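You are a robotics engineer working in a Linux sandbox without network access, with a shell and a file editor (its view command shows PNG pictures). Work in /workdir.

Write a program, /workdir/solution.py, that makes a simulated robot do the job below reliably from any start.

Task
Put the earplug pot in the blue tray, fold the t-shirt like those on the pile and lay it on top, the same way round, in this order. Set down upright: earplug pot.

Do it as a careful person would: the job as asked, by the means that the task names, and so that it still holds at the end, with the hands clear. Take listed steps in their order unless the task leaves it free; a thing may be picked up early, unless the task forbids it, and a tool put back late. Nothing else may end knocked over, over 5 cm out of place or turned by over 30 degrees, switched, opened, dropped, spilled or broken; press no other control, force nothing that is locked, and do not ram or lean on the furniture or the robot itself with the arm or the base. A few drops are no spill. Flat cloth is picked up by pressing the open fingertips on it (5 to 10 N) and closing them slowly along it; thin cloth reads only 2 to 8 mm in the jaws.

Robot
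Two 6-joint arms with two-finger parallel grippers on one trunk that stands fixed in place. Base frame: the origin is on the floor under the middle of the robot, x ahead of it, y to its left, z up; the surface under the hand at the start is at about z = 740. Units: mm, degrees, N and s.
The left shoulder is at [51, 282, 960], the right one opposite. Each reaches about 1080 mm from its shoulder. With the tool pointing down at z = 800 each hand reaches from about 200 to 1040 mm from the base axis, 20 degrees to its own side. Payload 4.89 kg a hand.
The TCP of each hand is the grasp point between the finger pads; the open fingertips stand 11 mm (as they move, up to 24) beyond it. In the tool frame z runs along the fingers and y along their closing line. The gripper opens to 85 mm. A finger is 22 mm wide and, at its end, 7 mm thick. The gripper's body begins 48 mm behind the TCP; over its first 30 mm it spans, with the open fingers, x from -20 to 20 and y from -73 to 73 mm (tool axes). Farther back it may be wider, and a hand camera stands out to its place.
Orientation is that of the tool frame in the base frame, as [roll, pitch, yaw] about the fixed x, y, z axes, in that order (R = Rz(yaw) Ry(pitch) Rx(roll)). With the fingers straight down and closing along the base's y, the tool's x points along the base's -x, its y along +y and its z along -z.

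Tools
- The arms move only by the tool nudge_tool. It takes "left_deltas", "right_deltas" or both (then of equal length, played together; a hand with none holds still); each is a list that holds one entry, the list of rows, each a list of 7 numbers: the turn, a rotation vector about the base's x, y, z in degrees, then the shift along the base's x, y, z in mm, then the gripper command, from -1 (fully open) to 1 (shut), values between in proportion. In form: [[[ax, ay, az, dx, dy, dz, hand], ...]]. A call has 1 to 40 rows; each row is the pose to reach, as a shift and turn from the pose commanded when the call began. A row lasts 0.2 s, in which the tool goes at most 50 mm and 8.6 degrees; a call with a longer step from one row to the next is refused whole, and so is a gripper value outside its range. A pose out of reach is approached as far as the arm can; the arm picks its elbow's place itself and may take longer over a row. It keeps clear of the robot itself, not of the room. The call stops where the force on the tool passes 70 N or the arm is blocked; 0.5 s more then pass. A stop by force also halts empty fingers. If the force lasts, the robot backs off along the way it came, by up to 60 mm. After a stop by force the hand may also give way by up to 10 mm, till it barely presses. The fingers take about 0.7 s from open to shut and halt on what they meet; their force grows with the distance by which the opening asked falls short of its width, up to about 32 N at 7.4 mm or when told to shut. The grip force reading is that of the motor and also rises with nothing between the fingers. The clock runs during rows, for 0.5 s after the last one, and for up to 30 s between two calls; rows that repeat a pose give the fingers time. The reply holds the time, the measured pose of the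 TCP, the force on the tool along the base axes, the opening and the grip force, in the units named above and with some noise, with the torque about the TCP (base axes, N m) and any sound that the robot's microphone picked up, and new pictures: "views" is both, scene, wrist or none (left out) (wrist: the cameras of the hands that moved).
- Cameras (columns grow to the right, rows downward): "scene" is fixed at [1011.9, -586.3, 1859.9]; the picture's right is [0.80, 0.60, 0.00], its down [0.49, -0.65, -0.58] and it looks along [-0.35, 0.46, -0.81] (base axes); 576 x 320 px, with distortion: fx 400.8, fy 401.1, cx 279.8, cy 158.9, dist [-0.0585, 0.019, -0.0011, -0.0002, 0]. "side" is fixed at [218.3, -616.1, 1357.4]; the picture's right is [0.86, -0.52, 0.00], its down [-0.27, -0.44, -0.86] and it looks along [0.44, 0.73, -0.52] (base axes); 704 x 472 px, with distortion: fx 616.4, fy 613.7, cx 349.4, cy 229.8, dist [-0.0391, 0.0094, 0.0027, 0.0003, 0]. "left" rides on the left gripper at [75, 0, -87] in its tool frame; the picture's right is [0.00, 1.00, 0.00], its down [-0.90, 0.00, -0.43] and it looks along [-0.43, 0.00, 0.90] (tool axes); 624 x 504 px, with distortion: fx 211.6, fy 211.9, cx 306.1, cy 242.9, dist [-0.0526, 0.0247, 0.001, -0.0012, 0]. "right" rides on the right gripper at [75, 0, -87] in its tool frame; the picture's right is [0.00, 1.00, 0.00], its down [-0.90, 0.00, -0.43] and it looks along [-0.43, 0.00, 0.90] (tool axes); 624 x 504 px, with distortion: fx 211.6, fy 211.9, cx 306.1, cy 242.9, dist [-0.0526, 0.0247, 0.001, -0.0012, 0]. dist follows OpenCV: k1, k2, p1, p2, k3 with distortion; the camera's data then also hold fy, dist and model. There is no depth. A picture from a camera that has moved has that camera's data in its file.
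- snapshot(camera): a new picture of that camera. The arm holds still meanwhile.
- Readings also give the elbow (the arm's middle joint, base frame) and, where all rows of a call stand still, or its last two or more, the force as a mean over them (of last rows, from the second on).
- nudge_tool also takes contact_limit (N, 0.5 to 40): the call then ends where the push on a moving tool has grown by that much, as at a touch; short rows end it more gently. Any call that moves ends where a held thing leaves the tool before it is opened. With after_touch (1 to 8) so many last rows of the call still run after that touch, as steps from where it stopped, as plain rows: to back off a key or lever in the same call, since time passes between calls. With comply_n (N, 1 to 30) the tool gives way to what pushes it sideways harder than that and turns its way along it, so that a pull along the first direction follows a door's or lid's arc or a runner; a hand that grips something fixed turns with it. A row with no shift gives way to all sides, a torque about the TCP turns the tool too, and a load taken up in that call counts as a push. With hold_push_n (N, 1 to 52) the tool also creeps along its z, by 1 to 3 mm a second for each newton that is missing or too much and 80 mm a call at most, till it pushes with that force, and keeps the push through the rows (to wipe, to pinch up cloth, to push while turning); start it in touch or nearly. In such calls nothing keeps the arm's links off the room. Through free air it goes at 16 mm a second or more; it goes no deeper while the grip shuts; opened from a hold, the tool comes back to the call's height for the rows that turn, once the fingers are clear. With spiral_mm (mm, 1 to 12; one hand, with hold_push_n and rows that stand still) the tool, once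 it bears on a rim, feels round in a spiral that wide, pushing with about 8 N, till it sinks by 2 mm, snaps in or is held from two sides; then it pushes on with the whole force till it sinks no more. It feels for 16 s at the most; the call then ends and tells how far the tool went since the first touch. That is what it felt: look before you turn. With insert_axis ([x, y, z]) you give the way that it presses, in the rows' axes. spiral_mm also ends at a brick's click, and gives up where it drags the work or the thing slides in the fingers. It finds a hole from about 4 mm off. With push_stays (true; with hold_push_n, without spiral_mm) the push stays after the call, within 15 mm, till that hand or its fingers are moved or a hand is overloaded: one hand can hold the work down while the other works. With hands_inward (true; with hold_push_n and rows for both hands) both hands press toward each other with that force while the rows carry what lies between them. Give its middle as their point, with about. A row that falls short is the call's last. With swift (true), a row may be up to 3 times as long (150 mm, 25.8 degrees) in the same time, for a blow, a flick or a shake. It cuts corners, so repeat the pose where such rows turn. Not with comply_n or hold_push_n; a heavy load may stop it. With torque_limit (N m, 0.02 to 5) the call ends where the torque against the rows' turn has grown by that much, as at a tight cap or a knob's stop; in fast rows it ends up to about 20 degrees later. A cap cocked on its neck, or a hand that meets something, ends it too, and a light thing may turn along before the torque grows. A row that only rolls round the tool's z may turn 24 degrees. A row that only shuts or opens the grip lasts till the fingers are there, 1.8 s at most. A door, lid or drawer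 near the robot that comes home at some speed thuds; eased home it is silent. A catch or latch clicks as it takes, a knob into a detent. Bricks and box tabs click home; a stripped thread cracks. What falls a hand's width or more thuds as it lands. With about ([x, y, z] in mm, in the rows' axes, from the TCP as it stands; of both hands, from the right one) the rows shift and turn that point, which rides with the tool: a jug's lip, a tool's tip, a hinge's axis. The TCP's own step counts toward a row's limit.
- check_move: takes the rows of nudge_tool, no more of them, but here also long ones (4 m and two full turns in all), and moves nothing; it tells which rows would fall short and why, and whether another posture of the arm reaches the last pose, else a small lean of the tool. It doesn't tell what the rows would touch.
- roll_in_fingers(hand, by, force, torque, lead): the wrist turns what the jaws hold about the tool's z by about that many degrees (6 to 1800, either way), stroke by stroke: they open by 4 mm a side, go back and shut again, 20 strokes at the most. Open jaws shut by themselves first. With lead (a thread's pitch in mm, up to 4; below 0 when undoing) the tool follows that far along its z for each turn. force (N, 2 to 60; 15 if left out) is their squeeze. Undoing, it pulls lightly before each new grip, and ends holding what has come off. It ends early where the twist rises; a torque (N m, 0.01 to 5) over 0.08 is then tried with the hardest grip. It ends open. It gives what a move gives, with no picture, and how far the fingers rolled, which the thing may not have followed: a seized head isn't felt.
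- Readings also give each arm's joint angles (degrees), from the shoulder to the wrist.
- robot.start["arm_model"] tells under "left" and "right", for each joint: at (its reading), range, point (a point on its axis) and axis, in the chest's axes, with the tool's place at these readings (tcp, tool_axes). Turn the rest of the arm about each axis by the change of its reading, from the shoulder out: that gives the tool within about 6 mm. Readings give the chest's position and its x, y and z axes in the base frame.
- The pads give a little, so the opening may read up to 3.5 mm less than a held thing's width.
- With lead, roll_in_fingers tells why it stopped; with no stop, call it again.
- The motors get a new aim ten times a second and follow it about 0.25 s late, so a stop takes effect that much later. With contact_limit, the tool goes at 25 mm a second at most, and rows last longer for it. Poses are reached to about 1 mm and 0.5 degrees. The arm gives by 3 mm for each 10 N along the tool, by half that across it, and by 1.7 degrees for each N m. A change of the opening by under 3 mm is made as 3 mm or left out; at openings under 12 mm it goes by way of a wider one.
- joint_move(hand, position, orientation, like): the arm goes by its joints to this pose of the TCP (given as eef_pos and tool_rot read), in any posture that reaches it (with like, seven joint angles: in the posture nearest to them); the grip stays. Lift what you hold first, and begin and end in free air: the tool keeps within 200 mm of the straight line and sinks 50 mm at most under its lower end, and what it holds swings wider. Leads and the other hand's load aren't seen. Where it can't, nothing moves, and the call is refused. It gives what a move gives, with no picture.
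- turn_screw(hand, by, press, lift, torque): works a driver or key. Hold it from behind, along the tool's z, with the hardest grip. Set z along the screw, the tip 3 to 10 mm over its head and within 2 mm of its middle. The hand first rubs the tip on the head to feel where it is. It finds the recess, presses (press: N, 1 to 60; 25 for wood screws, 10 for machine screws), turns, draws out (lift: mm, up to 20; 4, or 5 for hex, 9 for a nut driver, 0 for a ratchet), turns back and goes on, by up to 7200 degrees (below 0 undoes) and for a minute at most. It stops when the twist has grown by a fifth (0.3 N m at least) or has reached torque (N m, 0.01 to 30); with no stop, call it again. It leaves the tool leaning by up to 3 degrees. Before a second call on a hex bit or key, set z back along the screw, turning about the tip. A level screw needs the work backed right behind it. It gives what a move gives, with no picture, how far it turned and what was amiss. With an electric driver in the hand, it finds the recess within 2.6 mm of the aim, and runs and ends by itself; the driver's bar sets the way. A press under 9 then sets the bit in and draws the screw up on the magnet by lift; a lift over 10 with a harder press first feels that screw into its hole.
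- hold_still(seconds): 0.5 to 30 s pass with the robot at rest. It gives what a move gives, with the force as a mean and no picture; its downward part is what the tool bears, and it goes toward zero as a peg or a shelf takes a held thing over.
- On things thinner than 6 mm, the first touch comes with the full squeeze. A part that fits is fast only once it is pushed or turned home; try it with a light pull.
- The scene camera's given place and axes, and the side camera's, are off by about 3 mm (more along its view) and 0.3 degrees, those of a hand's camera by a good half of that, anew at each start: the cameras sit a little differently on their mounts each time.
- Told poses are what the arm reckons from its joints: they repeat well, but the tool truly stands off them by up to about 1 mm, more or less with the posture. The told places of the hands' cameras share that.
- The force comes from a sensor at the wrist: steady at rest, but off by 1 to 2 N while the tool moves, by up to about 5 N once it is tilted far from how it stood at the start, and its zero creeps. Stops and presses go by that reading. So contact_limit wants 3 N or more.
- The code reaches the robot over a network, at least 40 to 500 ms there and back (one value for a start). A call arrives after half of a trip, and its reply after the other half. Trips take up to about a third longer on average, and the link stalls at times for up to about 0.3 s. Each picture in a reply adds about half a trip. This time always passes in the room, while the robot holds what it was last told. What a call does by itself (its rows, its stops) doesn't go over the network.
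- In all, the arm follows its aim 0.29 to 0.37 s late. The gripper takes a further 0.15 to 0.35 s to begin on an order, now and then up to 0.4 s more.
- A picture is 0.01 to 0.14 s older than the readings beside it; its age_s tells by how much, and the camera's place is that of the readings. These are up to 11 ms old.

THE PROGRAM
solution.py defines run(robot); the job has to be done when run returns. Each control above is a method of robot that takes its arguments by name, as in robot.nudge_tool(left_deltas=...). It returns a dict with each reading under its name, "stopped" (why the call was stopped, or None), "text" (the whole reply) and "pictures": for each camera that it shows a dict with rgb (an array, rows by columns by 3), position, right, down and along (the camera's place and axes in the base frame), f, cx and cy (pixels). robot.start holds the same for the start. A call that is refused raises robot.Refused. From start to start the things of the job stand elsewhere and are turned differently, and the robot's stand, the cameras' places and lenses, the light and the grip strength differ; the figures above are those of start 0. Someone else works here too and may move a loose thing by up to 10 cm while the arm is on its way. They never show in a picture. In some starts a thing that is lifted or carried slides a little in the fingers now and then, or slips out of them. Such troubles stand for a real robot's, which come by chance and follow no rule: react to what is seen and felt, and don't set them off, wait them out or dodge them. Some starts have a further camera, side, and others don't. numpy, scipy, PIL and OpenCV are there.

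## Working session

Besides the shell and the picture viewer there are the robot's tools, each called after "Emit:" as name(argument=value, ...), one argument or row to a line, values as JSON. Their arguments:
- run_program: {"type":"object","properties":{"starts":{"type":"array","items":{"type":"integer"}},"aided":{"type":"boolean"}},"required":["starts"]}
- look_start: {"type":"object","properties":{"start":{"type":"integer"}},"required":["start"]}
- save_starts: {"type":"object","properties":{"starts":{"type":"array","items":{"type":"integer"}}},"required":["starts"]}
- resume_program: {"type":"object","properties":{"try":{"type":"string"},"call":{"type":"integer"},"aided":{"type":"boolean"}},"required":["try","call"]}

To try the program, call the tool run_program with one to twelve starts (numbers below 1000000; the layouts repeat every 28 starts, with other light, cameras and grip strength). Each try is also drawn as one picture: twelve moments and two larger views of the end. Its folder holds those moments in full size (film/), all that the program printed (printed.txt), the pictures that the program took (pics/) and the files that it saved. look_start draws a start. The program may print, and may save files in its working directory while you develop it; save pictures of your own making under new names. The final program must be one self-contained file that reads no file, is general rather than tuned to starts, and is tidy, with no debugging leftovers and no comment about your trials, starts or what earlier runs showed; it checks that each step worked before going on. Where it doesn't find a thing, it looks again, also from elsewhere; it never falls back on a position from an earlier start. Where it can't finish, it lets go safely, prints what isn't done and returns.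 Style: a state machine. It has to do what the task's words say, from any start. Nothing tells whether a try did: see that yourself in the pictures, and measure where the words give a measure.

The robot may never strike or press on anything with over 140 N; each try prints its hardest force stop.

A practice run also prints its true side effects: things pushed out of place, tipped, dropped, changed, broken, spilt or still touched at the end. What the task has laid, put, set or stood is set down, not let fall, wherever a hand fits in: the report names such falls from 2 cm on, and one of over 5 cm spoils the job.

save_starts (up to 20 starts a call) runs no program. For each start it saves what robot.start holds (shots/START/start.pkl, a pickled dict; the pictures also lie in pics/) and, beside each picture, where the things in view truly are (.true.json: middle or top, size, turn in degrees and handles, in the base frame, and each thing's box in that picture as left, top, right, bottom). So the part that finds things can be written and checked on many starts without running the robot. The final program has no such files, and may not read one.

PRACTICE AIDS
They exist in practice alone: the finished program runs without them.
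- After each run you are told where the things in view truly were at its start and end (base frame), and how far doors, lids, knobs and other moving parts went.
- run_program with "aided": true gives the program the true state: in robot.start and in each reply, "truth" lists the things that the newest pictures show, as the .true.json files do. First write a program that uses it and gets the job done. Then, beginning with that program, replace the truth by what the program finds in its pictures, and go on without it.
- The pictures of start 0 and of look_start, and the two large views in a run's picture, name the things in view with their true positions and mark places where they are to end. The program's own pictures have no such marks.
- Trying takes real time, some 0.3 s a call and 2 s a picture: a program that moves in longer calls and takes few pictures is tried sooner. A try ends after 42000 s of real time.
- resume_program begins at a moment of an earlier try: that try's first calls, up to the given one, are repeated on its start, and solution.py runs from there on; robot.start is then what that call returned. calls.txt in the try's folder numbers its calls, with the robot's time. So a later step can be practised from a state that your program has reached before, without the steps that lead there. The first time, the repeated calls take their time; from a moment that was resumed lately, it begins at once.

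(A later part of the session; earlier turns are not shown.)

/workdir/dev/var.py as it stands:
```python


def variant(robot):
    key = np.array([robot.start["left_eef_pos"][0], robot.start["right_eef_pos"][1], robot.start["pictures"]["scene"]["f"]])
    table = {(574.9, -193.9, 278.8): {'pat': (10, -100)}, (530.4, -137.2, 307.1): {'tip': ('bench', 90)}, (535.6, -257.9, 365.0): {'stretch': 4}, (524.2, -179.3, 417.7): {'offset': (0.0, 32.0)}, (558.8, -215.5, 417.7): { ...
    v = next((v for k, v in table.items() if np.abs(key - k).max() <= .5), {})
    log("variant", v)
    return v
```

View /workdir/dev/o.png

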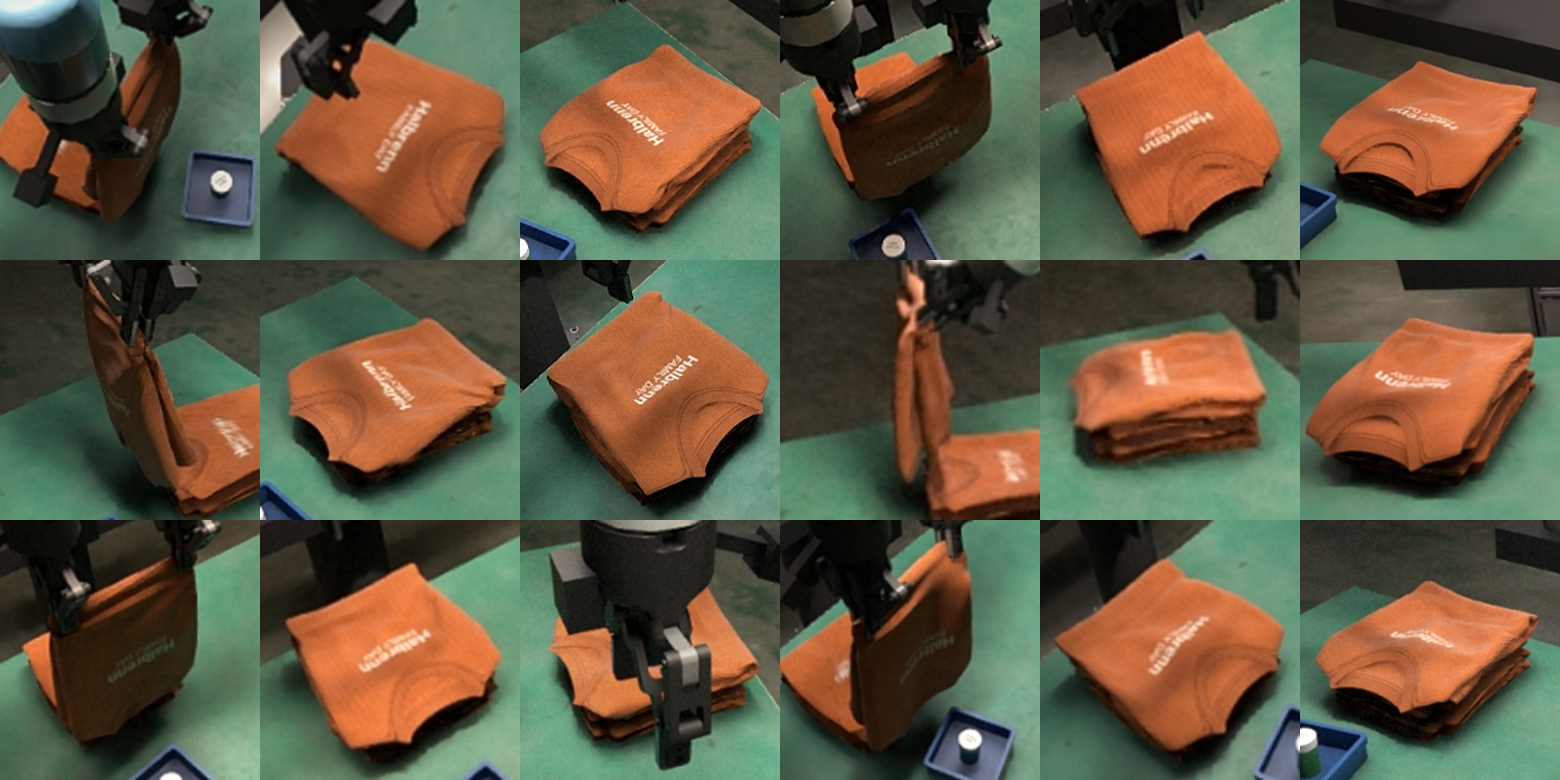

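```bash
cd /workdir/dev; ls; cat build.sh; wc -l vis.py vis2.py vis3.py mot.py reach.py dbg.py var.py job_0.py job_a.py job_b.py
```

```text
all.py
build.sh
crop.py
dbg.py
e1.py
e2.py
e3.py
ed.py
ev.py
fake.py
fin.py
geo.py
job.py
job_0.py
job_a.py
job_a_v1.py
job_b.py
job_b_v1.py
job_old.py
job_p.py
job_r.py
job_r1.py
lib0.py
log.txt
m1.png
m2.png
mkvar.py
mont.py
mot.py
o.png
o2.png
obl.py
oc.py
pk.py
reach.py
sim.py
sk.py
sv.py
t_all.py
t_col.py
t_pall.py
t_pd.py
t_pf.py
t_pile.py
t_pot.py
t_pv.py
t_px.py
t_tall.py
t_tr.py
top.py
var.py
vis.py
vis2.py
vis2_old.py
vis3.py
wp.py
cd /workdir/dev; cat vis.py vis2.py vis3.py mot.py reach.py dbg.py var.py job_0.py job_a.py ${1:-job_b.py} > ../solution.py
  207 vis.py
  138 vis2.py
   81 vis3.py
  117 mot.py
   10 reach.py
   28 dbg.py
    8 var.py
   46 job_0.py
  213 job_a.py
  386 job_b.py
 1234 total
```

```bash
cd /workdir/dev; cat job_0.py job_a.py
```

```text
NEAREST, FARTHEST = 178.0, 792.0
INSET, FOLD_INSET = 26.0, 38.0
POT_GRIP = POT_WIDTH - 6
POT, FOLD, LAY = "putting the earplug pot in the blue tray", "folding the t-shirt", "laying the t-shirt neatly on the pile"
LOOKOUTS = (((600, 520), (700, -200)), ((700, 200), (800, -350)), ((800, 350), (500, -300)), ((500, 300), (650, -550)))


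def in_reach(hand, way):
    return NEAREST < stretch(hand, way) < FARTHEST


def within_reach(hand, wanted):
    """The waypoint with the least added lean, to or from the shoulder, that brings it within the arm's reach."""
    radial = unit(wanted.tip[:2] - SHOULDER_AXIS[hand])
    sign = 1 if stretch(hand, wanted) > (NEAREST + FARTHEST) / 2 else -1
    for more in np.arange(0, 50, 1.5):
        way = wanted.but(turn=leaning(sign * more * radial) * wanted.turn)
        if in_reach(hand, way):
            break
    return way


def reaching(hand, xy, z, yaw, lean=(0.0, 0.0), width=0.0):
    return within_reach(hand, Way(xy, z, attitude(yaw, lean), width))


def closing_yaw(outward, near):
    """The yaw nearest to near at which the jaws close along the bearing outward."""
    return near + wrap(outward + 90 - near, 180)


def aslant(pot, lean):
    """The hand at a lying pot, leaning away from the lid; at a lean of 90 degrees less the pot stands."""
    yaw, middle = pot.lying + 180, (POT_WIDTH if lean > 0 else POT_HEIGHT) / 2
    return Way(pot.xy, TABLE_Z + 3 + middle, attitude(yaw, lean * heading(yaw)), 56).along(9)


def swing(count):
    """The steps of a fold: the share of the flap that is still outside (1 to -1) and the share done (0 to 1)."""
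    share = np.linspace(0, 1, count + 1)[1:]
    outside = 0.5 * np.cos(np.pi * share) + 0.5 - share
    return list(zip(outside, (1 - outside) / 2))


class Unfinished(Exception):
    pass


class Job:
    """The state machine: each state is a method that does one step, checks it and gives the next state."""

    def __init__(self, robot):
        self.arms = Arms(robot)
        self.var = variant(robot)
        self.done = dict.fromkeys((POT, FOLD, LAY), False)
        self.lean, self.lay_offset, self.lays = 0, np.array(self.var.get("offset", (0.0, 4.0))), 0

    def eye_over(self, hand, xy, height):
        return reaching(hand, np.asarray(xy) + [75, 0], TABLE_Z + height - 87 - TIP, 0, np.zeros(2), OPEN)

    def travel(self, goals, **options):
        """Moves free hands, rising first and sinking last; one that finds no straight way goes by its joints."""
        arms = self.arms
        for attempt in range(3):
            for hand, goal in goals.items():
                if attempt and not arms.reply["stopped"] and not arms.is_at(hand, goal):
                    arms.move({hand: [arms.now(hand).over(TABLE_Z + 170)]}, tag="up")
                    arms.by_joints(hand, goal.over(TABLE_Z + 170))
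            paths = {hand: [arms.now(hand).over(TABLE_Z + 100), goal.over(TABLE_Z + 100), goal] for hand, goal in goals.items()}
            if arms.move(paths, **options):
                return True
            if arms.reply["stopped"] and "left the tool" not in arms.reply["stopped"]:
                break
        return False

    def look(self, xy, height, tag):
        goals = {"left": self.eye_over("left", xy, height), "right": self.eye_over("right", self.pile.origin - [30, 0], 420)}
        self.travel(goals, views="both", tag=tag)
        self.scene = self.arms.reply["pictures"]["scene"]
        return self.arms.reply["pictures"]["left"]

    def search(self):
        """Gives the pictures at hand, then those from one lookout after another."""
        yield self.arms.pictures()
        for places in LOOKOUTS:
            self.travel({hand: self.eye_over(hand, xy, 450) for hand, xy in zip(HANDS, places)}, views="both", tag="search")
            yield self.arms.pictures()

    def measure_pile(self):
        """Takes the pile's place and size from the right hand's picture; tells whether it shows a pile."""
        pic = self.arms.reply["pictures"]["right"]
        outline = nearest_outline(pic, self.pile_top - 14, self.pile.origin)
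        if outline is None or fill(outline) < 0.85 or not 30e3 < area(outline) < 80e3:
            return False
        frame = collar_first(pic, box_of(outline, self.pile.yaw)[0], self.pile_top - 4)
        if frame is None:
            return False
        self.pile, *self.pile_size = box_of(outline, frame.yaw)
        self.pile_edge = square(self.pile, *np.add(self.pile_size, 16))
        self.pile_print = self.pile.local(print_frame(pic, self.pile, self.pile_top - 4).origin)
        log("pile", self.pile.origin, self.pile.yaw, self.pile_size, self.pile_top, self.pile_print)
        return True

    def survey(self):
        """Finds the open shirt and the pile, and the pile's height from two sides."""
        for pics in self.search():
            spread = self.spread = find_spread(pics)
            for place in [] if spread is None else find_piles(pics, spread)[:2]:
                self.eye = np.array([spread[:, 0].max() - 310, centroid(spread)[1]])
                self.travel({"right": self.eye_over("right", place - [30, 160], 420)}, views="wrist", tag="aside")
                aside = self.arms.reply["pictures"]["right"]
                outline = nearest_outline(aside, TABLE_Z + 45, place)
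                self.pile = Frame(place if outline is None else centroid(outline), 0)
                self.look(self.eye, 520, "survey")
                level = print_level([aside, self.arms.reply["pictures"]["right"]], self.pile)
                if level:
                    self.pile_top = level + 4
                    if self.measure_pile():
                        return self.seek_pot
        raise Unfinished("the open t-shirt or the pile can't be found")

    def seek_pot(self):
        """Finds pot and tray; that step is done once the pot stands in the tray."""
        self.pot = self.tray = None
        for pics in self.search():
            self.pot, self.tray = self.pot or find_pot(pics), self.tray or find_tray(pics)
            if self.pot and self.tray:
                log("found", self.pot.xy, self.pot.lying, self.tray.origin)
                self.done[POT] = self.pot_is_placed()
                if not self.done[POT]:
                    return self.aim_at_pot
                return None if self.done[LAY] else self.view_shirt
        raise Unfinished("the earplug pot or the blue tray can't be found")

    def in_tray(self, xy):
        return np.abs(self.tray.local(xy)).max() < TRAY_WIDTH / 2 - 14

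    def pot_is_placed(self):
        return self.pot.lying is None and self.in_tray(self.pot.xy)

    def room(self, points):
        """How far the points keep from pile and tray."""
        return min(gap(points, self.pile_edge), gap(points, square(self.tray, TRAY_WIDTH, TRAY_WIDTH)))

    def standing_grip(self, xy, foot, width):
        """The right hand at a standing pot, leaning only as much as its reach asks."""
        if self.lean:
            radial = bearing(xy - SHOULDER_AXIS["right"])
            turn = attitude(radial, self.lean * heading(radial))
        else:
            def merit(yaw):
                return min(self.room(Frame(xy, yaw).world([(0, -60), (0, -40), (0, 40), (0, 60)])), 25) - 0.1 * abs(yaw)
            turn = attitude(0 if self.in_tray(xy) else max(np.arange(-90, 91, 10.0), key=merit))
        return Way(xy, foot + 35, turn, width).along(18)

    def free_place(self):
        """Where and how the pot has to lie for the hand to have the reach and the room to stand it up."""
        def cost(pot):
            hand = Frame(pot.xy, pot.lying).world([(u, 0) for u in (-220, -110, 0, 120)])
            far = max(stretch("right", aslant(pot, lean)) for lean in (30, -60))
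            return max(0, far - 770) + max(0, 90 - self.room(hand)) + 0.3 * max(gap(xy, self.spread) for xy in hand[:3])

        spots = level_grid(Frame(centroid(self.spread) - [60, 160], 0), 80, 120, 40)[0]
        return min((Pot(xy, bearing(SHOULDER_AXIS["right"] - xy) + aside) for xy in spots for aside in (0, 25, 50, 65)), key=cost)

    def pot_ways(self):
        """Where the right hand grips the pot from above; for a lying one also where it lays it at the free place."""
        pot = self.pot
        if pot.lying is None:
            for self.lean in (0, 15, 25, 35):
                ways = (self.standing_grip(xy, TABLE_Z, 0) for xy in (pot.xy, self.tray.origin))
                if all(stretch("right", way) < FARTHEST - 5 for way in ways):
                    break
            return self.standing_grip(pot.xy, TABLE_Z, 66), None
        place = self.free_place()
        turn = np.clip(wrap(place.lying - pot.lying), -120, 120)
        xy, yaw, floor = pot.xy, closing_yaw(pot.lying + 90, 40 - turn / 2), TABLE_Z
        if self.in_tray(xy):
            corners = self.tray.local(square(Frame(xy, yaw), 22, 66))
            beyond = corners - np.clip(corners, 10 - TRAY_WIDTH / 2, TRAY_WIDTH / 2 - 10)
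            xy, floor = xy - (beyond.max(0) + beyond.min(0)) @ self.tray.axes, floor + TRAY_FLOOR
        grip = reaching("right", xy, floor + 8, yaw, width=52)
        return grip, grip.but(xy=place.xy, z=TABLE_Z + 9, turn=Rotation.from_euler("z", turn, degrees=True) * grip.turn)

    def aim_at_pot(self):
        """Comes down to the pot in two steps, looking after each whether it is still there."""
        arms = self.arms
        for height, slack in ((70, 15), (50, 5)):
            way = self.pot_ways()[0].along(-height)
            if height == 70:
                self.travel({"left": self.eye_over("left", LOOKOUTS[0][0], 450), "right": way}, views="both", tag="over pot")
            else:
                arms.move({"right": [way]}, speed=100, views="wrist", tag="aim")
            expected, self.pot = self.pot, find_pot(arms.pictures())
            if self.pot is None or self.pot_is_placed():
                return self.seek_pot
            log("pot", self.pot.xy, self.pot.lying, "lean", self.lean)
            if np.linalg.norm(self.pot.xy - expected.xy) > slack or (self.pot.lying is None) != (expected.lying is None):
                return self.aim_at_pot
        return self.grip_pot

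    def grip_pot(self):
        """Grips the pot; one that lies at the free place is gripped aslant, to be stood up."""
        way, self.goal = self.pot_ways()
        place = self.goal and self.free_place()
        if place and np.linalg.norm(self.pot.xy - place.xy) < 50 and abs(wrap(place.lying - self.pot.lying)) < 25:
            way, self.goal = aslant(self.pot, 30), aslant(place, -60)
            self.travel({"right": way.along(-50)}, tag="aslant")
        if self.arms.move({"right": [way]}, speed=25, contact_limit=6, tag="round pot"):
            self.arms.move({"right": [way.but(width=POT_GRIP)] * 3}, grip_speed=60, tag="grip")
            if self.holds_pot():
                return self.right_pot if self.goal else self.carry_pot
        return self.leave_pot

    def holds_pot(self):
        return abs(self.arms.width("right") - POT_WIDTH) < 3.5

    def carrying_height(self, xy):
        """How high the pot's underside has to be on its way to xy."""
        return 12 + (TABLE_Z + TRAY_HEIGHT if gap(np.linspace(self.pot.xy, xy, 12), self.pile_edge) > 35 else self.pile_top)

    def right_pot(self):
        """Takes the lying pot to the free place, or turns it upright there."""
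        now, self.goal = self.arms.now("right"), self.goal.but(width=POT_GRIP)
        lift = (0, 0, self.carrying_height(self.goal.tip[:2]) - TABLE_Z)
        path = [now.but(shift=lift), self.goal.but(shift=lift)]
        return self.set_pot if self.arms.move({"right": path}, speed=150, tag="right") or self.holds_pot() else self.leave_pot

    def carry_pot(self):
        """Brings the pot over the tray, looking whether that is still there."""
        arms, foot = self.arms, self.carrying_height(self.tray.origin)
        path = [arms.now("right").but(shift=(0, 0, foot - TABLE_Z))]
        for _ in range(5):
            path.append(self.standing_grip(self.tray.origin, foot, POT_GRIP))
            if not (arms.move({"right": path}, speed=150, views="both", tag="over tray") and self.holds_pot()):
                break
            path, seen = [], find_tray(arms.pictures())
            log("tray", seen and seen.origin)
            if seen:
                moved, self.tray = np.linalg.norm(seen.origin - self.tray.origin), seen
                if moved < 10:
                    break
        self.goal = self.standing_grip(self.tray.origin, TABLE_Z + TRAY_FLOOR, POT_GRIP)
        return self.set_pot if self.holds_pot() else self.leave_pot

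    def set_pot(self):
        """Lowers the pot till it is felt to rest."""
        self.arms.move({"right": [self.goal.but(shift=(0, 0, TRAY_HEIGHT + 4))]}, speed=100, tag="aim")
        self.arms.move({"right": [self.goal.but(shift=(0, 0, -12))]}, speed=25, contact_limit=4, tag="set")
        return self.leave_pot

    def leave_pot(self):
        now = self.arms.now("right")
        now = now.but(width=max(now.width, POT_WIDTH + 13))
        self.arms.move({"right": [now] * 4 + [now.but(shift=(0, 0, 75))]}, speed=120, grip_speed=50, views="both", tag="let go")
        return self.seek_pot
```

```bash
cd /workdir/dev; cat job_b.py
```

```text
    def pinch(self, grips, opening, top):
        """Pinches edges of the cloth: grips gives for each hand the inner pad's place, the way out and the attitude."""
        arms, paths = self.arms, {}
        for hand, (xy, outward, turn) in grips.items():
            way = Way(xy + heading(outward) * opening / 2, top + 3, turn, opening)
            paths[hand] = [way.but(z=max(TABLE_Z + 95, top + 50)), way]
        there = arms.move(paths, views="scene", tag="above")
        log("shifted", 100 * shifted(self.scene, arms.reply["pictures"]["scene"]))
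        if there and shifted(self.scene, arms.reply["pictures"]["scene"]) < 0.03:
            for hand, (xy, outward, turn) in grips.items():
                way = arms.now(hand)
                paths[hand] = [way] * 4 + [way.but(shift=[*heading(outward) * (2 - opening / 2), 0], width=0)] * 2
            arms.move(paths, grip_speed=24, hold_push_n=6, tag="pinch")
            self.trail = {hand: [arms.now(hand).but(z=top + 8)] for hand in grips}
            if self.holds_cloth(grips):
                return True
        self.release(grips, opening)
        return False

    def holds_cloth(self, hands):
        return all(0.9 < self.arms.width(hand) < 25 for hand in hands)

    def carry(self, paths, final=False, **options):
        """Moves the pinched cloth. If it slips or a hand is held up, takes it back the way it came and lets go."""
        arms = self.arms
        if arms.move(paths, **options) and self.holds_cloth(paths):
            done = len(next(iter(paths.values())))
        else:
            away = sum(np.linalg.norm([way.tip - arms.now(hand).tip for way in path], axis=1) for hand, path in paths.items())
            done = int(away.argmin())
            if not (final and done > 0.7 * len(away)):
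                arms.move({hand: (self.trail[hand] + path[:done])[::-1] for hand, path in paths.items()}, speed=150, tag="back")
                self.release(paths, 36)
                return False
        for hand, path in paths.items():
            self.trail[hand] += path[:done]
        return True

    def release(self, hands, width, away=(0, 0)):
        """Opens and backs out, then shuts to feel whether cloth clings to a finger; if so, lays it down again."""
        arms = self.arms
        down = {hand: arms.now(hand) for hand in hands}
        for more in (0, 8, 20):
            paths = {}
            for hand, way in down.items():
                opened = way.but(width=width + more)
                aside = within_reach(hand, opened.but(shift=[*away, 4]))
                out = within_reach(hand, aside.along(-50))
                paths[hand] = [way] * (more > 0) + [opened, opened, aside, out] + [out.but(width=0)] * 3
            arms.move(paths, speed=110, grip_speed=70, tag="release")
            down = {hand: way.but(width=0) for hand, way in down.items() if self.holds_cloth([hand])}
            if not down:
                break

    def see_cloth(self, xy, height, z, tag):
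        """The outline of the shirt near xy, from the left hand's camera; from other places too, till it shows whole."""
        seen = []
        for shift, rise in (((0, 0), 0), ((70, 0), 40), ((0, 90), 40), ((-60, -60), 60)):
            pic = self.look(np.add(xy, shift), height + rise, tag)
            outlines = [o for o in cloth_outlines(pic, z) if area(o) > 25e3 and gap(centroid(o), self.pile_edge) > 40]
            if outlines:
                outline = min(outlines, key=lambda o: np.linalg.norm(centroid(o) - xy))
                seen.append((cut_off(pic, outline, z), outline))
                if seen[-1][0] < 0.015:
                    break
        if not seen:
            raise Unfinished("the t-shirt can't be found")
        return min(seen, key=lambda sight: sight[0])[1]

    def view_shirt(self):
        self.outline = self.see_cloth(self.eye, 520, TABLE_Z + 2.5, "look shirt")
        shirt = self.shirt = FlatShirt(self.outline)
        log("shirt", shirt.frame.origin, shirt.frame.yaw, shirt.half_width, shirt.length, shirt.asymmetry)
        if shirt.asymmetry > 12:
            raise Unfinished("the t-shirt doesn't lie open and flat")
        self.bench_from = bench_edge(self.arms.reply["pictures"]["left"], shirt.frame)
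        log("bench", self.bench_from)
        self.side, self.target = -1, self.pulled()
        half = self.pile_size[1] / 2
        self.lines = {"right": half + self.var.get("hem_line", -4), "left": half + self.var.get("sleeve_line", 9)}
        return self.fold_side

    def pulled(self):
        """Where to pull the shirt to, by its right side, so that the hands reach its left side and its hem."""
        shirt = self.shirt
        flank = shirt.shape[shirt.shape[:, 1] < -shirt.half_width + 8][::6] + [0, 22]
        tray = square(self.tray, TRAY_WIDTH, TRAY_WIDTH)

        def placed(pull, turn):
            return shirt.frame.moved((20, -shirt.half_width - pull), turn).moved((-20, shirt.half_width))

        def cost(choice):
            frame = placed(*choice)
            corner = stretch("right", Way(frame.world((20, shirt.half_width - 9)), TABLE_Z, attitude(), 0))
            hem = stretch("left", Way(frame.world((9, 82)), TABLE_Z, attitude(), 0))
            room = min(gap(frame.world(flank), self.pile_edge), gap(frame.world(flank), tray),
                       frame.world((0, shirt.half_width))[0] - self.bench_from + 20)
            return choice[0] + 6 * choice[1] + 8 * max(0, corner - 770) + 3 * max(0, 195 - hem) + 10 * max(0, 30 - room)

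        choices = [(pull, turn) for pull in range(0, 181, 10) for turn in range(0, 15, 2) if np.radians(turn) * 340 <= pull]
        log("pull", min(choices, key=cost))
        return placed(*min(choices, key=cost))

    def side_grips(self):
        """Where the hands take what still lies open of this side, in the shirt's frame, with the way out of the cloth."""
        shirt, side, grips = self.shirt, self.side, {}
        uv = shirt.frame.local(self.outline)
        upper, lower = shirt.cuffs[side]
        edges = {"left": (upper + (lower - upper) * self.var.get("cuff", 0.35), bearing(upper - lower) + 90 * side, uv[:, 0] > 280),
                 "right": (np.array([20, side * shirt.half_width]), 90 * side, uv[:, 0] < 130)}
        for hand, (edge, outward, zone) in edges.items():
            if abs(gap(edge, uv)) > 14:
                edge, outward = uv[zone][(side * uv[zone, 1]).argmax()], 90 * side
            if side * edge[1] > self.pile_size[1] / 2 + 30:
                grips[hand] = edge - heading(outward) * INSET, outward
        return grips

    def fold_side(self):
        """Folds one side over the back, by cuff and hem corner; the first also pulls the shirt within reach."""
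        frame, target, side, grips = self.shirt.frame, self.target, self.side, self.side_grips()
        yaws = {hand: closing_yaw(outward, 0) for hand, (_, outward) in grips.items()}
        if not self.pinch({hand: (frame.world(uv), frame.yaw + outward, reaching(hand, frame.world(uv + heading(outward) * 17), TABLE_Z, frame.yaw + yaws[hand]).turn)
                           for hand, (uv, outward) in grips.items()}, 34, TABLE_Z + 2):
            return self.view_shirt if target else self.check_side
        if target is not None and np.linalg.norm(target.origin - frame.origin) > 3:
            paths = {hand: [self.arms.now(hand).but(z=TABLE_Z + 9),
                            reaching(hand, target.world(uv + [0, side * (8 if hand == "right" else 2)]), TABLE_Z + 9, target.yaw + yaws[hand])]
                     for hand, (uv, _) in grips.items()}
            if not self.carry(paths, speed=100, tag="pull"):
                return self.view_shirt
            frame = self.shirt.frame = target
            self.trail = {hand: path[-1:] for hand, path in paths.items()}
        self.target, paths = None, {}
        for hand, (uv, _) in grips.items():
            free = max(side * uv[1] - self.lines[hand], 20)
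            land = 13 if hand == "right" else 15 if side < 0 else 23
            paths[hand] = [reaching(hand, frame.world((uv[0], side * (self.lines[hand] + free * s + 6 * t))),
                                    TABLE_Z + 5 + t * land + (0.95 * free - 4) * (1 - abs(s) ** 1.5),
                                    frame.yaw + yaws[hand] * s, frame.axes[1] * side * 30 * t) for s, t in swing(14)]
        if self.carry(paths, final=True, tag="fold"):
            self.release(grips, 26)
        return self.check_side

    def check_side(self):
        shirt = self.shirt
        self.outline = self.see_cloth(shirt.frame.world((190, 0)), 520, TABLE_Z + 4, "look")
        v = shirt.shape[:, 1]
        misfit = shirt.follow(self.outline, v > -60 if self.side < 0 else np.abs(v) < 85)
        u, v = shirt.frame.local(self.outline).T
        edges = {s: [np.median(s * v[(s * v > 60) & (np.abs(u - at) < 25)]) for at in (45, 200, 360)] for s in (-1, 1)}
        log("side", self.side, misfit, shirt.frame.origin, shirt.frame.yaw, edges, truth(self.arms, "small t-shirt"))
        if self.side_grips():
            return self.fold_side
        if self.side > 0:
            return self.fold_half
        for hand, edge in zip(("right", "left"), edges[-1][::2]):
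            self.lines[hand] += np.clip(0.7 * (self.pile_size[1] / 2 - 2 - edge), -7, 7)
        self.side = 1
        return self.fold_side

    def fold_half(self):
        """Lays the hem on the shoulders, first pulling the strip nearer if they are out of reach."""
        strip, length, width = box_of(self.outline, self.shirt.frame.yaw)
        u, v = strip.local(self.outline).T
        log("strip", strip.origin, strip.yaw, length, width)
        grips = {}
        for hand, across in zip(HANDS, (width / 2 - 26, 26 - width / 2)):
            grips[hand] = np.array([np.median(u[(u < 0) & (np.abs(v - across) < 12)]) + INSET, across])
        yaws = {"left": strip.yaw - 90, "right": strip.yaw + 90}
        tilt = strip.axes[0] * 5
        land = u.max() - self.var.get("hem_short", 18) - INSET
        self.pack = strip.moved((u.max() - length / 4, 0))
        if not self.pinch({hand: (strip.world(uv), strip.yaw + 180, reaching(hand, strip.world(uv - [18, 0]), TABLE_Z, yaws[hand], tilt).turn)
                           for hand, uv in grips.items()}, 36, TABLE_Z + 4):
            return self.check_half
        pull = next((pull for pull in range(0, 250, 5) if stretch("right", Way(
            strip.world((land - pull, grips["right"][1])), TABLE_Z + 30, attitude(90, (0, 18)), 0)) < FARTHEST - 10), 250)
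        if pull:
            paths = {hand: [self.arms.now(hand).but(z=TABLE_Z + 12), reaching(hand, strip.world(uv - [pull + 6, 0]), TABLE_Z + 16, yaws[hand], tilt)]
                     for hand, uv in grips.items()}
            if not self.carry(paths, speed=110, tag="pull"):
                return self.check_half
            strip, self.pack = strip.moved((-pull, 0)), self.pack.moved((-pull, 0))
        paths = {}
        for hand, uv in grips.items():
            free = (land - uv[0]) / 2
            aside = strip.axes[1] * (14 if hand == "right" else 0)
            paths[hand] = [reaching(hand, strip.world((uv[0] + free * (1 - s), uv[1])), TABLE_Z + 12 + t * 16 + 0.88 * free * (1 - abs(s) ** 1.4),
                                    yaws[hand], tilt * (1 - 3 * t) + aside * t) for s, t in swing(20)]
        if self.carry(paths, final=True, tag="half"):
            self.release(grips, 28)
        return self.check_half

    def see_pack(self, tag):
        """Measures the folded shirt on the bench; its frame points to the collar."""
        self.outline = self.see_cloth(self.pack.origin - [20, 0], 400, TABLE_Z + 9, tag)
        frame, length, width = box_of(self.outline, self.pack.yaw)
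        ragged = [raggedness(self.outline, frame.moved((0, 0), 90 * k), min(length, width)) for k in range(4)]
        ragged[0] += 1.5
        self.pack, *self.pack_size = box_of(self.outline, frame.yaw + (90 * np.argmax(ragged) if length < 300 else 0))
        log(tag, self.pack.origin, self.pack.yaw, self.pack_size, fill(self.outline), ragged, truth(self.arms, "small t-shirt"))

    def check_half(self):
        self.see_pack("pack")
        if self.pack_size[0] > 0.8 * self.shirt.length:
            return self.fold_half
        self.done[FOLD] = np.abs(np.subtract(self.pack_size, self.pile_size) - 8).max() < 25 and fill(self.outline) > 0.8
        return self.turn_round

    def lay_grips(self, pack, edge):
        """The hands' places on the line u = edge of a folded shirt, the left one's first."""
        spread = self.var.get("spread", 78)
        return dict(zip(HANDS, sorted((np.array([edge, v]) for v in (spread, -spread)), key=lambda uv: -pack.world(uv)[1])))

    def turn_round(self):
        """Turns the shirt on the bench under the open fingertips, so that it tips over onto the pile the right way round."""
        arms, pack = self.arms, self.pack
        tray = square(self.tray, TRAY_WIDTH, TRAY_WIDTH)
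        yaw = self.pile.yaw + 180

        def far(frame):
            return stretch("right", Way(frame.world(self.lay_grips(frame, -125)["right"]), TABLE_Z, attitude(90, (-7, 12)), 0))

        def cost(xy):
            room = min(gap(xy, self.pile_edge), gap(xy, tray), xy[0] - self.bench_from + 30)
            return np.linalg.norm(xy - pack.origin) + 10 * max(0, 185 - room) + 8 * max(0, far(Frame(xy, yaw)) - 775)

        if abs(wrap(yaw - pack.yaw)) < 25 and far(pack) < 840:
            return self.lift_pack
        place = min(level_grid(Frame(pack.origin - [100, 0], 0), 150, 100, 10)[0], key=cost)
        turn = (yaw - pack.yaw + 90) % 360 - 90
        turn *= 1.04
        first = self.var.get("twist_from", -130) * min(1.0, max(turn, 0) / 150)
        start = Way(pack.origin, TABLE_Z + 9, attitude(first), OPEN)
        midway = arms.now("left").towards(start, 0.5).but(z=TABLE_Z + 190)
        if arms.move({"left": [midway, start.but(z=TABLE_Z + 70), start]}, tag="over pack"):
            now = arms.now("left")
            path = [now.but(xy=now.tip[:2] + (place - pack.origin) * min(1, 2 * t), turn=attitude(first + turn * t)) for t in np.linspace(0, 1, 27)]
            arms.move({"left": [now] * 4 + path}, spin=42, hold_push_n=self.var.get("twist_push", 7), tag="twist")
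            self.pack = Frame(place, pack.yaw + turn)
        self.see_pack("turned")
        return self.turn_round

    def lift_pack(self):
        """Takes the shirt from the bench, looking first whether the pile is still in its place."""
        self.measure_pile()
        u, v = self.pack.local(self.outline).T
        grips = self.lay_grips(self.pack, 0)
        for uv in grips.values():
            uv[0] = np.median(u[(u < 0) & (np.abs(v - uv[1]) < 10)]) + FOLD_INSET
        if self.hang_up(grips, TABLE_Z):
            return self.lay_pack
        self.see_pack("again")
        return self.turn_round

    def hang_up(self, grips, floor):
        """Takes the folded shirt by its fold and lifts it till it hangs."""
        pack = self.pack
        yaws = {"left": closing_yaw(pack.yaw, -90), "right": closing_yaw(pack.yaw, 90)}
        leans = {"left": pack.axes[0] * 7, "right": pack.axes[0] * 7 + [0, 12 if floor == TABLE_Z else 0]}
        self.hang = self.pack_size[0] - FOLD_INSET + 8
        paths = {hand: [reaching(hand, pack.world(uv + [ahead, 0]), floor + z, yaws[hand], leans[hand]) for ahead, z in ((0, 35), (50, 120), (110, self.hang + 20))]
                 for hand, uv in grips.items()}
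        return self.pinch({hand: (pack.world(uv), pack.yaw + 180, reaching(hand, pack.world(uv - [FOLD_INSET / 2 + 6, 0]), floor, yaws[hand], leans[hand]).turn)
                           for hand, uv in grips.items()}, FOLD_INSET + 12, floor + 9) and self.carry(paths, speed=150, views="scene", tag="lift")

    def lay_pack(self):
        """Brings the hanging shirt past the pile's collar edge and draws it back over the pile, face up."""
        pile, top, hang = self.pile.moved(self.lay_offset), self.pile_top, self.hang
        yaws = {"left": closing_yaw(pile.yaw, -90), "right": closing_yaw(pile.yaw, 90)}
        across = {hand: uv[1] + np.sign(uv[1]) * self.var.get("stretch", 0) for hand, uv in self.lay_grips(pile, 0).items()}

        def over(hand, u, height, lean=0.0):
            return reaching(hand, pile.world((u, across[hand])), top + height, yaws[hand], pile.axes[0] * lean)

        first = self.pile_size[0] / 2 + self.var.get("beyond", 20)
        last = self.var.get("lay_end", 31) - self.pack_size[0] / 2
        while first > 0 and not all(in_reach(hand, over(hand, first, hang + 28)) for hand in HANDS):
            first -= 4
        log("first", first, "last", last)
        paths = {}
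        for hand in HANDS:
            up, there = self.arms.now(hand).but(z=top + hang + 28), over(hand, first, hang + 28)
            paths[hand] = [within_reach(hand, up.towards(there, share)) for share in (1 - np.cos(np.linspace(0, np.pi, 17))) / 2] + [there]
        if self.carry(paths, views="scene", tag="carry"):
            low = hang - self.var.get("dip", 15)
            paths = {hand: [over(hand, first + (last - first) * t, 24 + (low - 24) * (1 - t ** self.var.get("bulge", 1.35)), 25 * t) for t in np.linspace(0, 1, 15)]
                     for hand in HANDS}
            if self.carry(paths, final=True, speed=120, views="scene", tag="lay"):
                self.release(HANDS, 40, -pile.axes[0] * self.var.get("lay_wipe", 25))
                self.lays += 1
        if self.lays:
            return self.check_pile
        self.see_pack("again")
        return self.turn_round

    def check_pile(self):
        """Measures how the shirt lies on the pile, by its outline and by its print."""
        pile, top = self.pile, self.pile_top
        self.look(self.eye, 480, "check")
        pic = self.arms.reply["pictures"]["right"]
        printed, facing = print_frame(pic, pile, top + 18), collar_first(pic, pile, top + 18)
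        log("facing", facing and facing.yaw - pile.yaw)
        if printed is None:
            raise Unfinished("the t-shirt doesn't lie on the pile face up and the same way round")
        back = pile.local(nearest_outline(pic, top + 18, pile.origin))[:, 0].min()
        u, v = pile.local(nearest_outline(pic, top + 6, pile.origin)).T
        beyond = np.array([[-back, -v.min()], [u.max(), v.max()]]) - np.add(self.pile_size, 8) / 2
        self.pack = printed.moved(-self.pile_print - [(self.pack_size[0] - self.pile_size[0] - 8) / 2, 0])
        off, askew = pile.local(self.pack.origin), wrap(self.pack.yaw - pile.yaw)
        log("final", beyond, off, askew, truth(self.arms, "small t-shirt"))
        self.dev_views()
        self.done[LAY] = beyond.max() < 22 and np.abs(off).max() < 22 and abs(askew) < 9
        if self.done[LAY]:
            return self.seek_pot
        if self.lays > 1:
            raise Unfinished("the t-shirt lies off the pile's edges")
        self.lay_offset = np.clip(self.lay_offset - 0.5 * off, -10, 10) if "offset" not in self.var else np.array([0, 4.0])
        return self.lift_again

    def lift_again(self):
        """Takes the shirt off the pile, to lay it straighter."""
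        grips = self.lay_grips(self.pack, FOLD_INSET - self.pack_size[0] / 2)
        return self.lay_pack if self.hang_up(grips, self.pile_top + 8) else self.check_pile

    def dev_views(self):
        arms = self.arms
        with suppress(Exception):
            arms.robot.snapshot(camera="side")
        if "pat" in self.var:
            force, u = self.var.pop("pat")
            self.travel({hand: reaching(hand, self.pack.world(uv), self.pile_top + 34, closing_yaw(self.pile.yaw, -90 if hand == "left" else 90), width=20)
                         for hand, uv in self.lay_grips(self.pack, u).items()}, tag="over pat")
            arms.move({hand: [arms.now(hand)] * 12 for hand in HANDS}, hold_push_n=force, tag="pat")
            self.look(self.eye, 480, "check")
            log("final patted", truth(self.arms, "small t-shirt"))
            with suppress(Exception):
                arms.robot.snapshot(camera="side")

    def tip_over(self):
        """dev: lays the pot down on purpose"""
        arms = self.arms
        mode, yaw = self.var["tip"]
        state = self.seek_pot
        while state != self.grip_pot:
            state = state()
        if self.grip_pot() != self.carry_pot:
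            return self.seek_pot
        xy = self.tray.origin if mode == "tray" else self.pot.xy
        high = 105 if mode == "tray" else 75
        now = arms.now("right")
        radial = bearing(xy - SHOULDER_AXIS["right"])
        way = reaching("right", xy, TABLE_Z + high - 25, radial + yaw, heading(radial + yaw) * -50 if abs(yaw) > 50 else heading(radial + yaw + 90) * 50, POT_GRIP)
        arms.move({"right": [now.but(z=TABLE_Z + 90), way]}, tag="tip")
        arms.move({"right": [way.but(width=60)] * 4 + [way.but(width=60).along(-80)]}, tag="drop", views="both")
        return self.seek_pot

    def let_go(self):
        """Sets down what the hands still hold, and lifts them clear."""
        arms = self.arms
        laden = [hand for hand in HANDS if arms.grip(hand) > 8 and arms.width(hand) > 0.9]
        if laden:
            arms.move({hand: [arms.now(hand).but(z=TABLE_Z + 8)] for hand in laden}, speed=25, contact_limit=4)
        opened = {hand: arms.now(hand).but(width=max(arms.width(hand), 50)) for hand in HANDS}
        arms.move({hand: [way, way, way.over(TABLE_Z + 200)] for hand, way in opened.items()})


def run(robot):
    job = Job(robot)
    state, visits = job.survey, Counter()
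    try:
        while state:
            visits[state.__name__] += 1
            log("==", state.__name__)
            if visits[state.__name__] > (16 if state.__name__.endswith("pot") else 6):
                raise Unfinished(f"the step {state.__name__} keeps failing")
            state = state()
            if "tip" in job.var and not visits["tip_over"]:
                state = job.tip_over
    except Exception as why:
        import traceback; log(traceback.format_exc())
        print("Stopped:", why)
        with suppress(robot.Refused):
            job.let_go()
    undone = [step for step, done in job.done.items() if not done]
    print("Not done: " + "; ".join(undone) if undone else "Done.")
```

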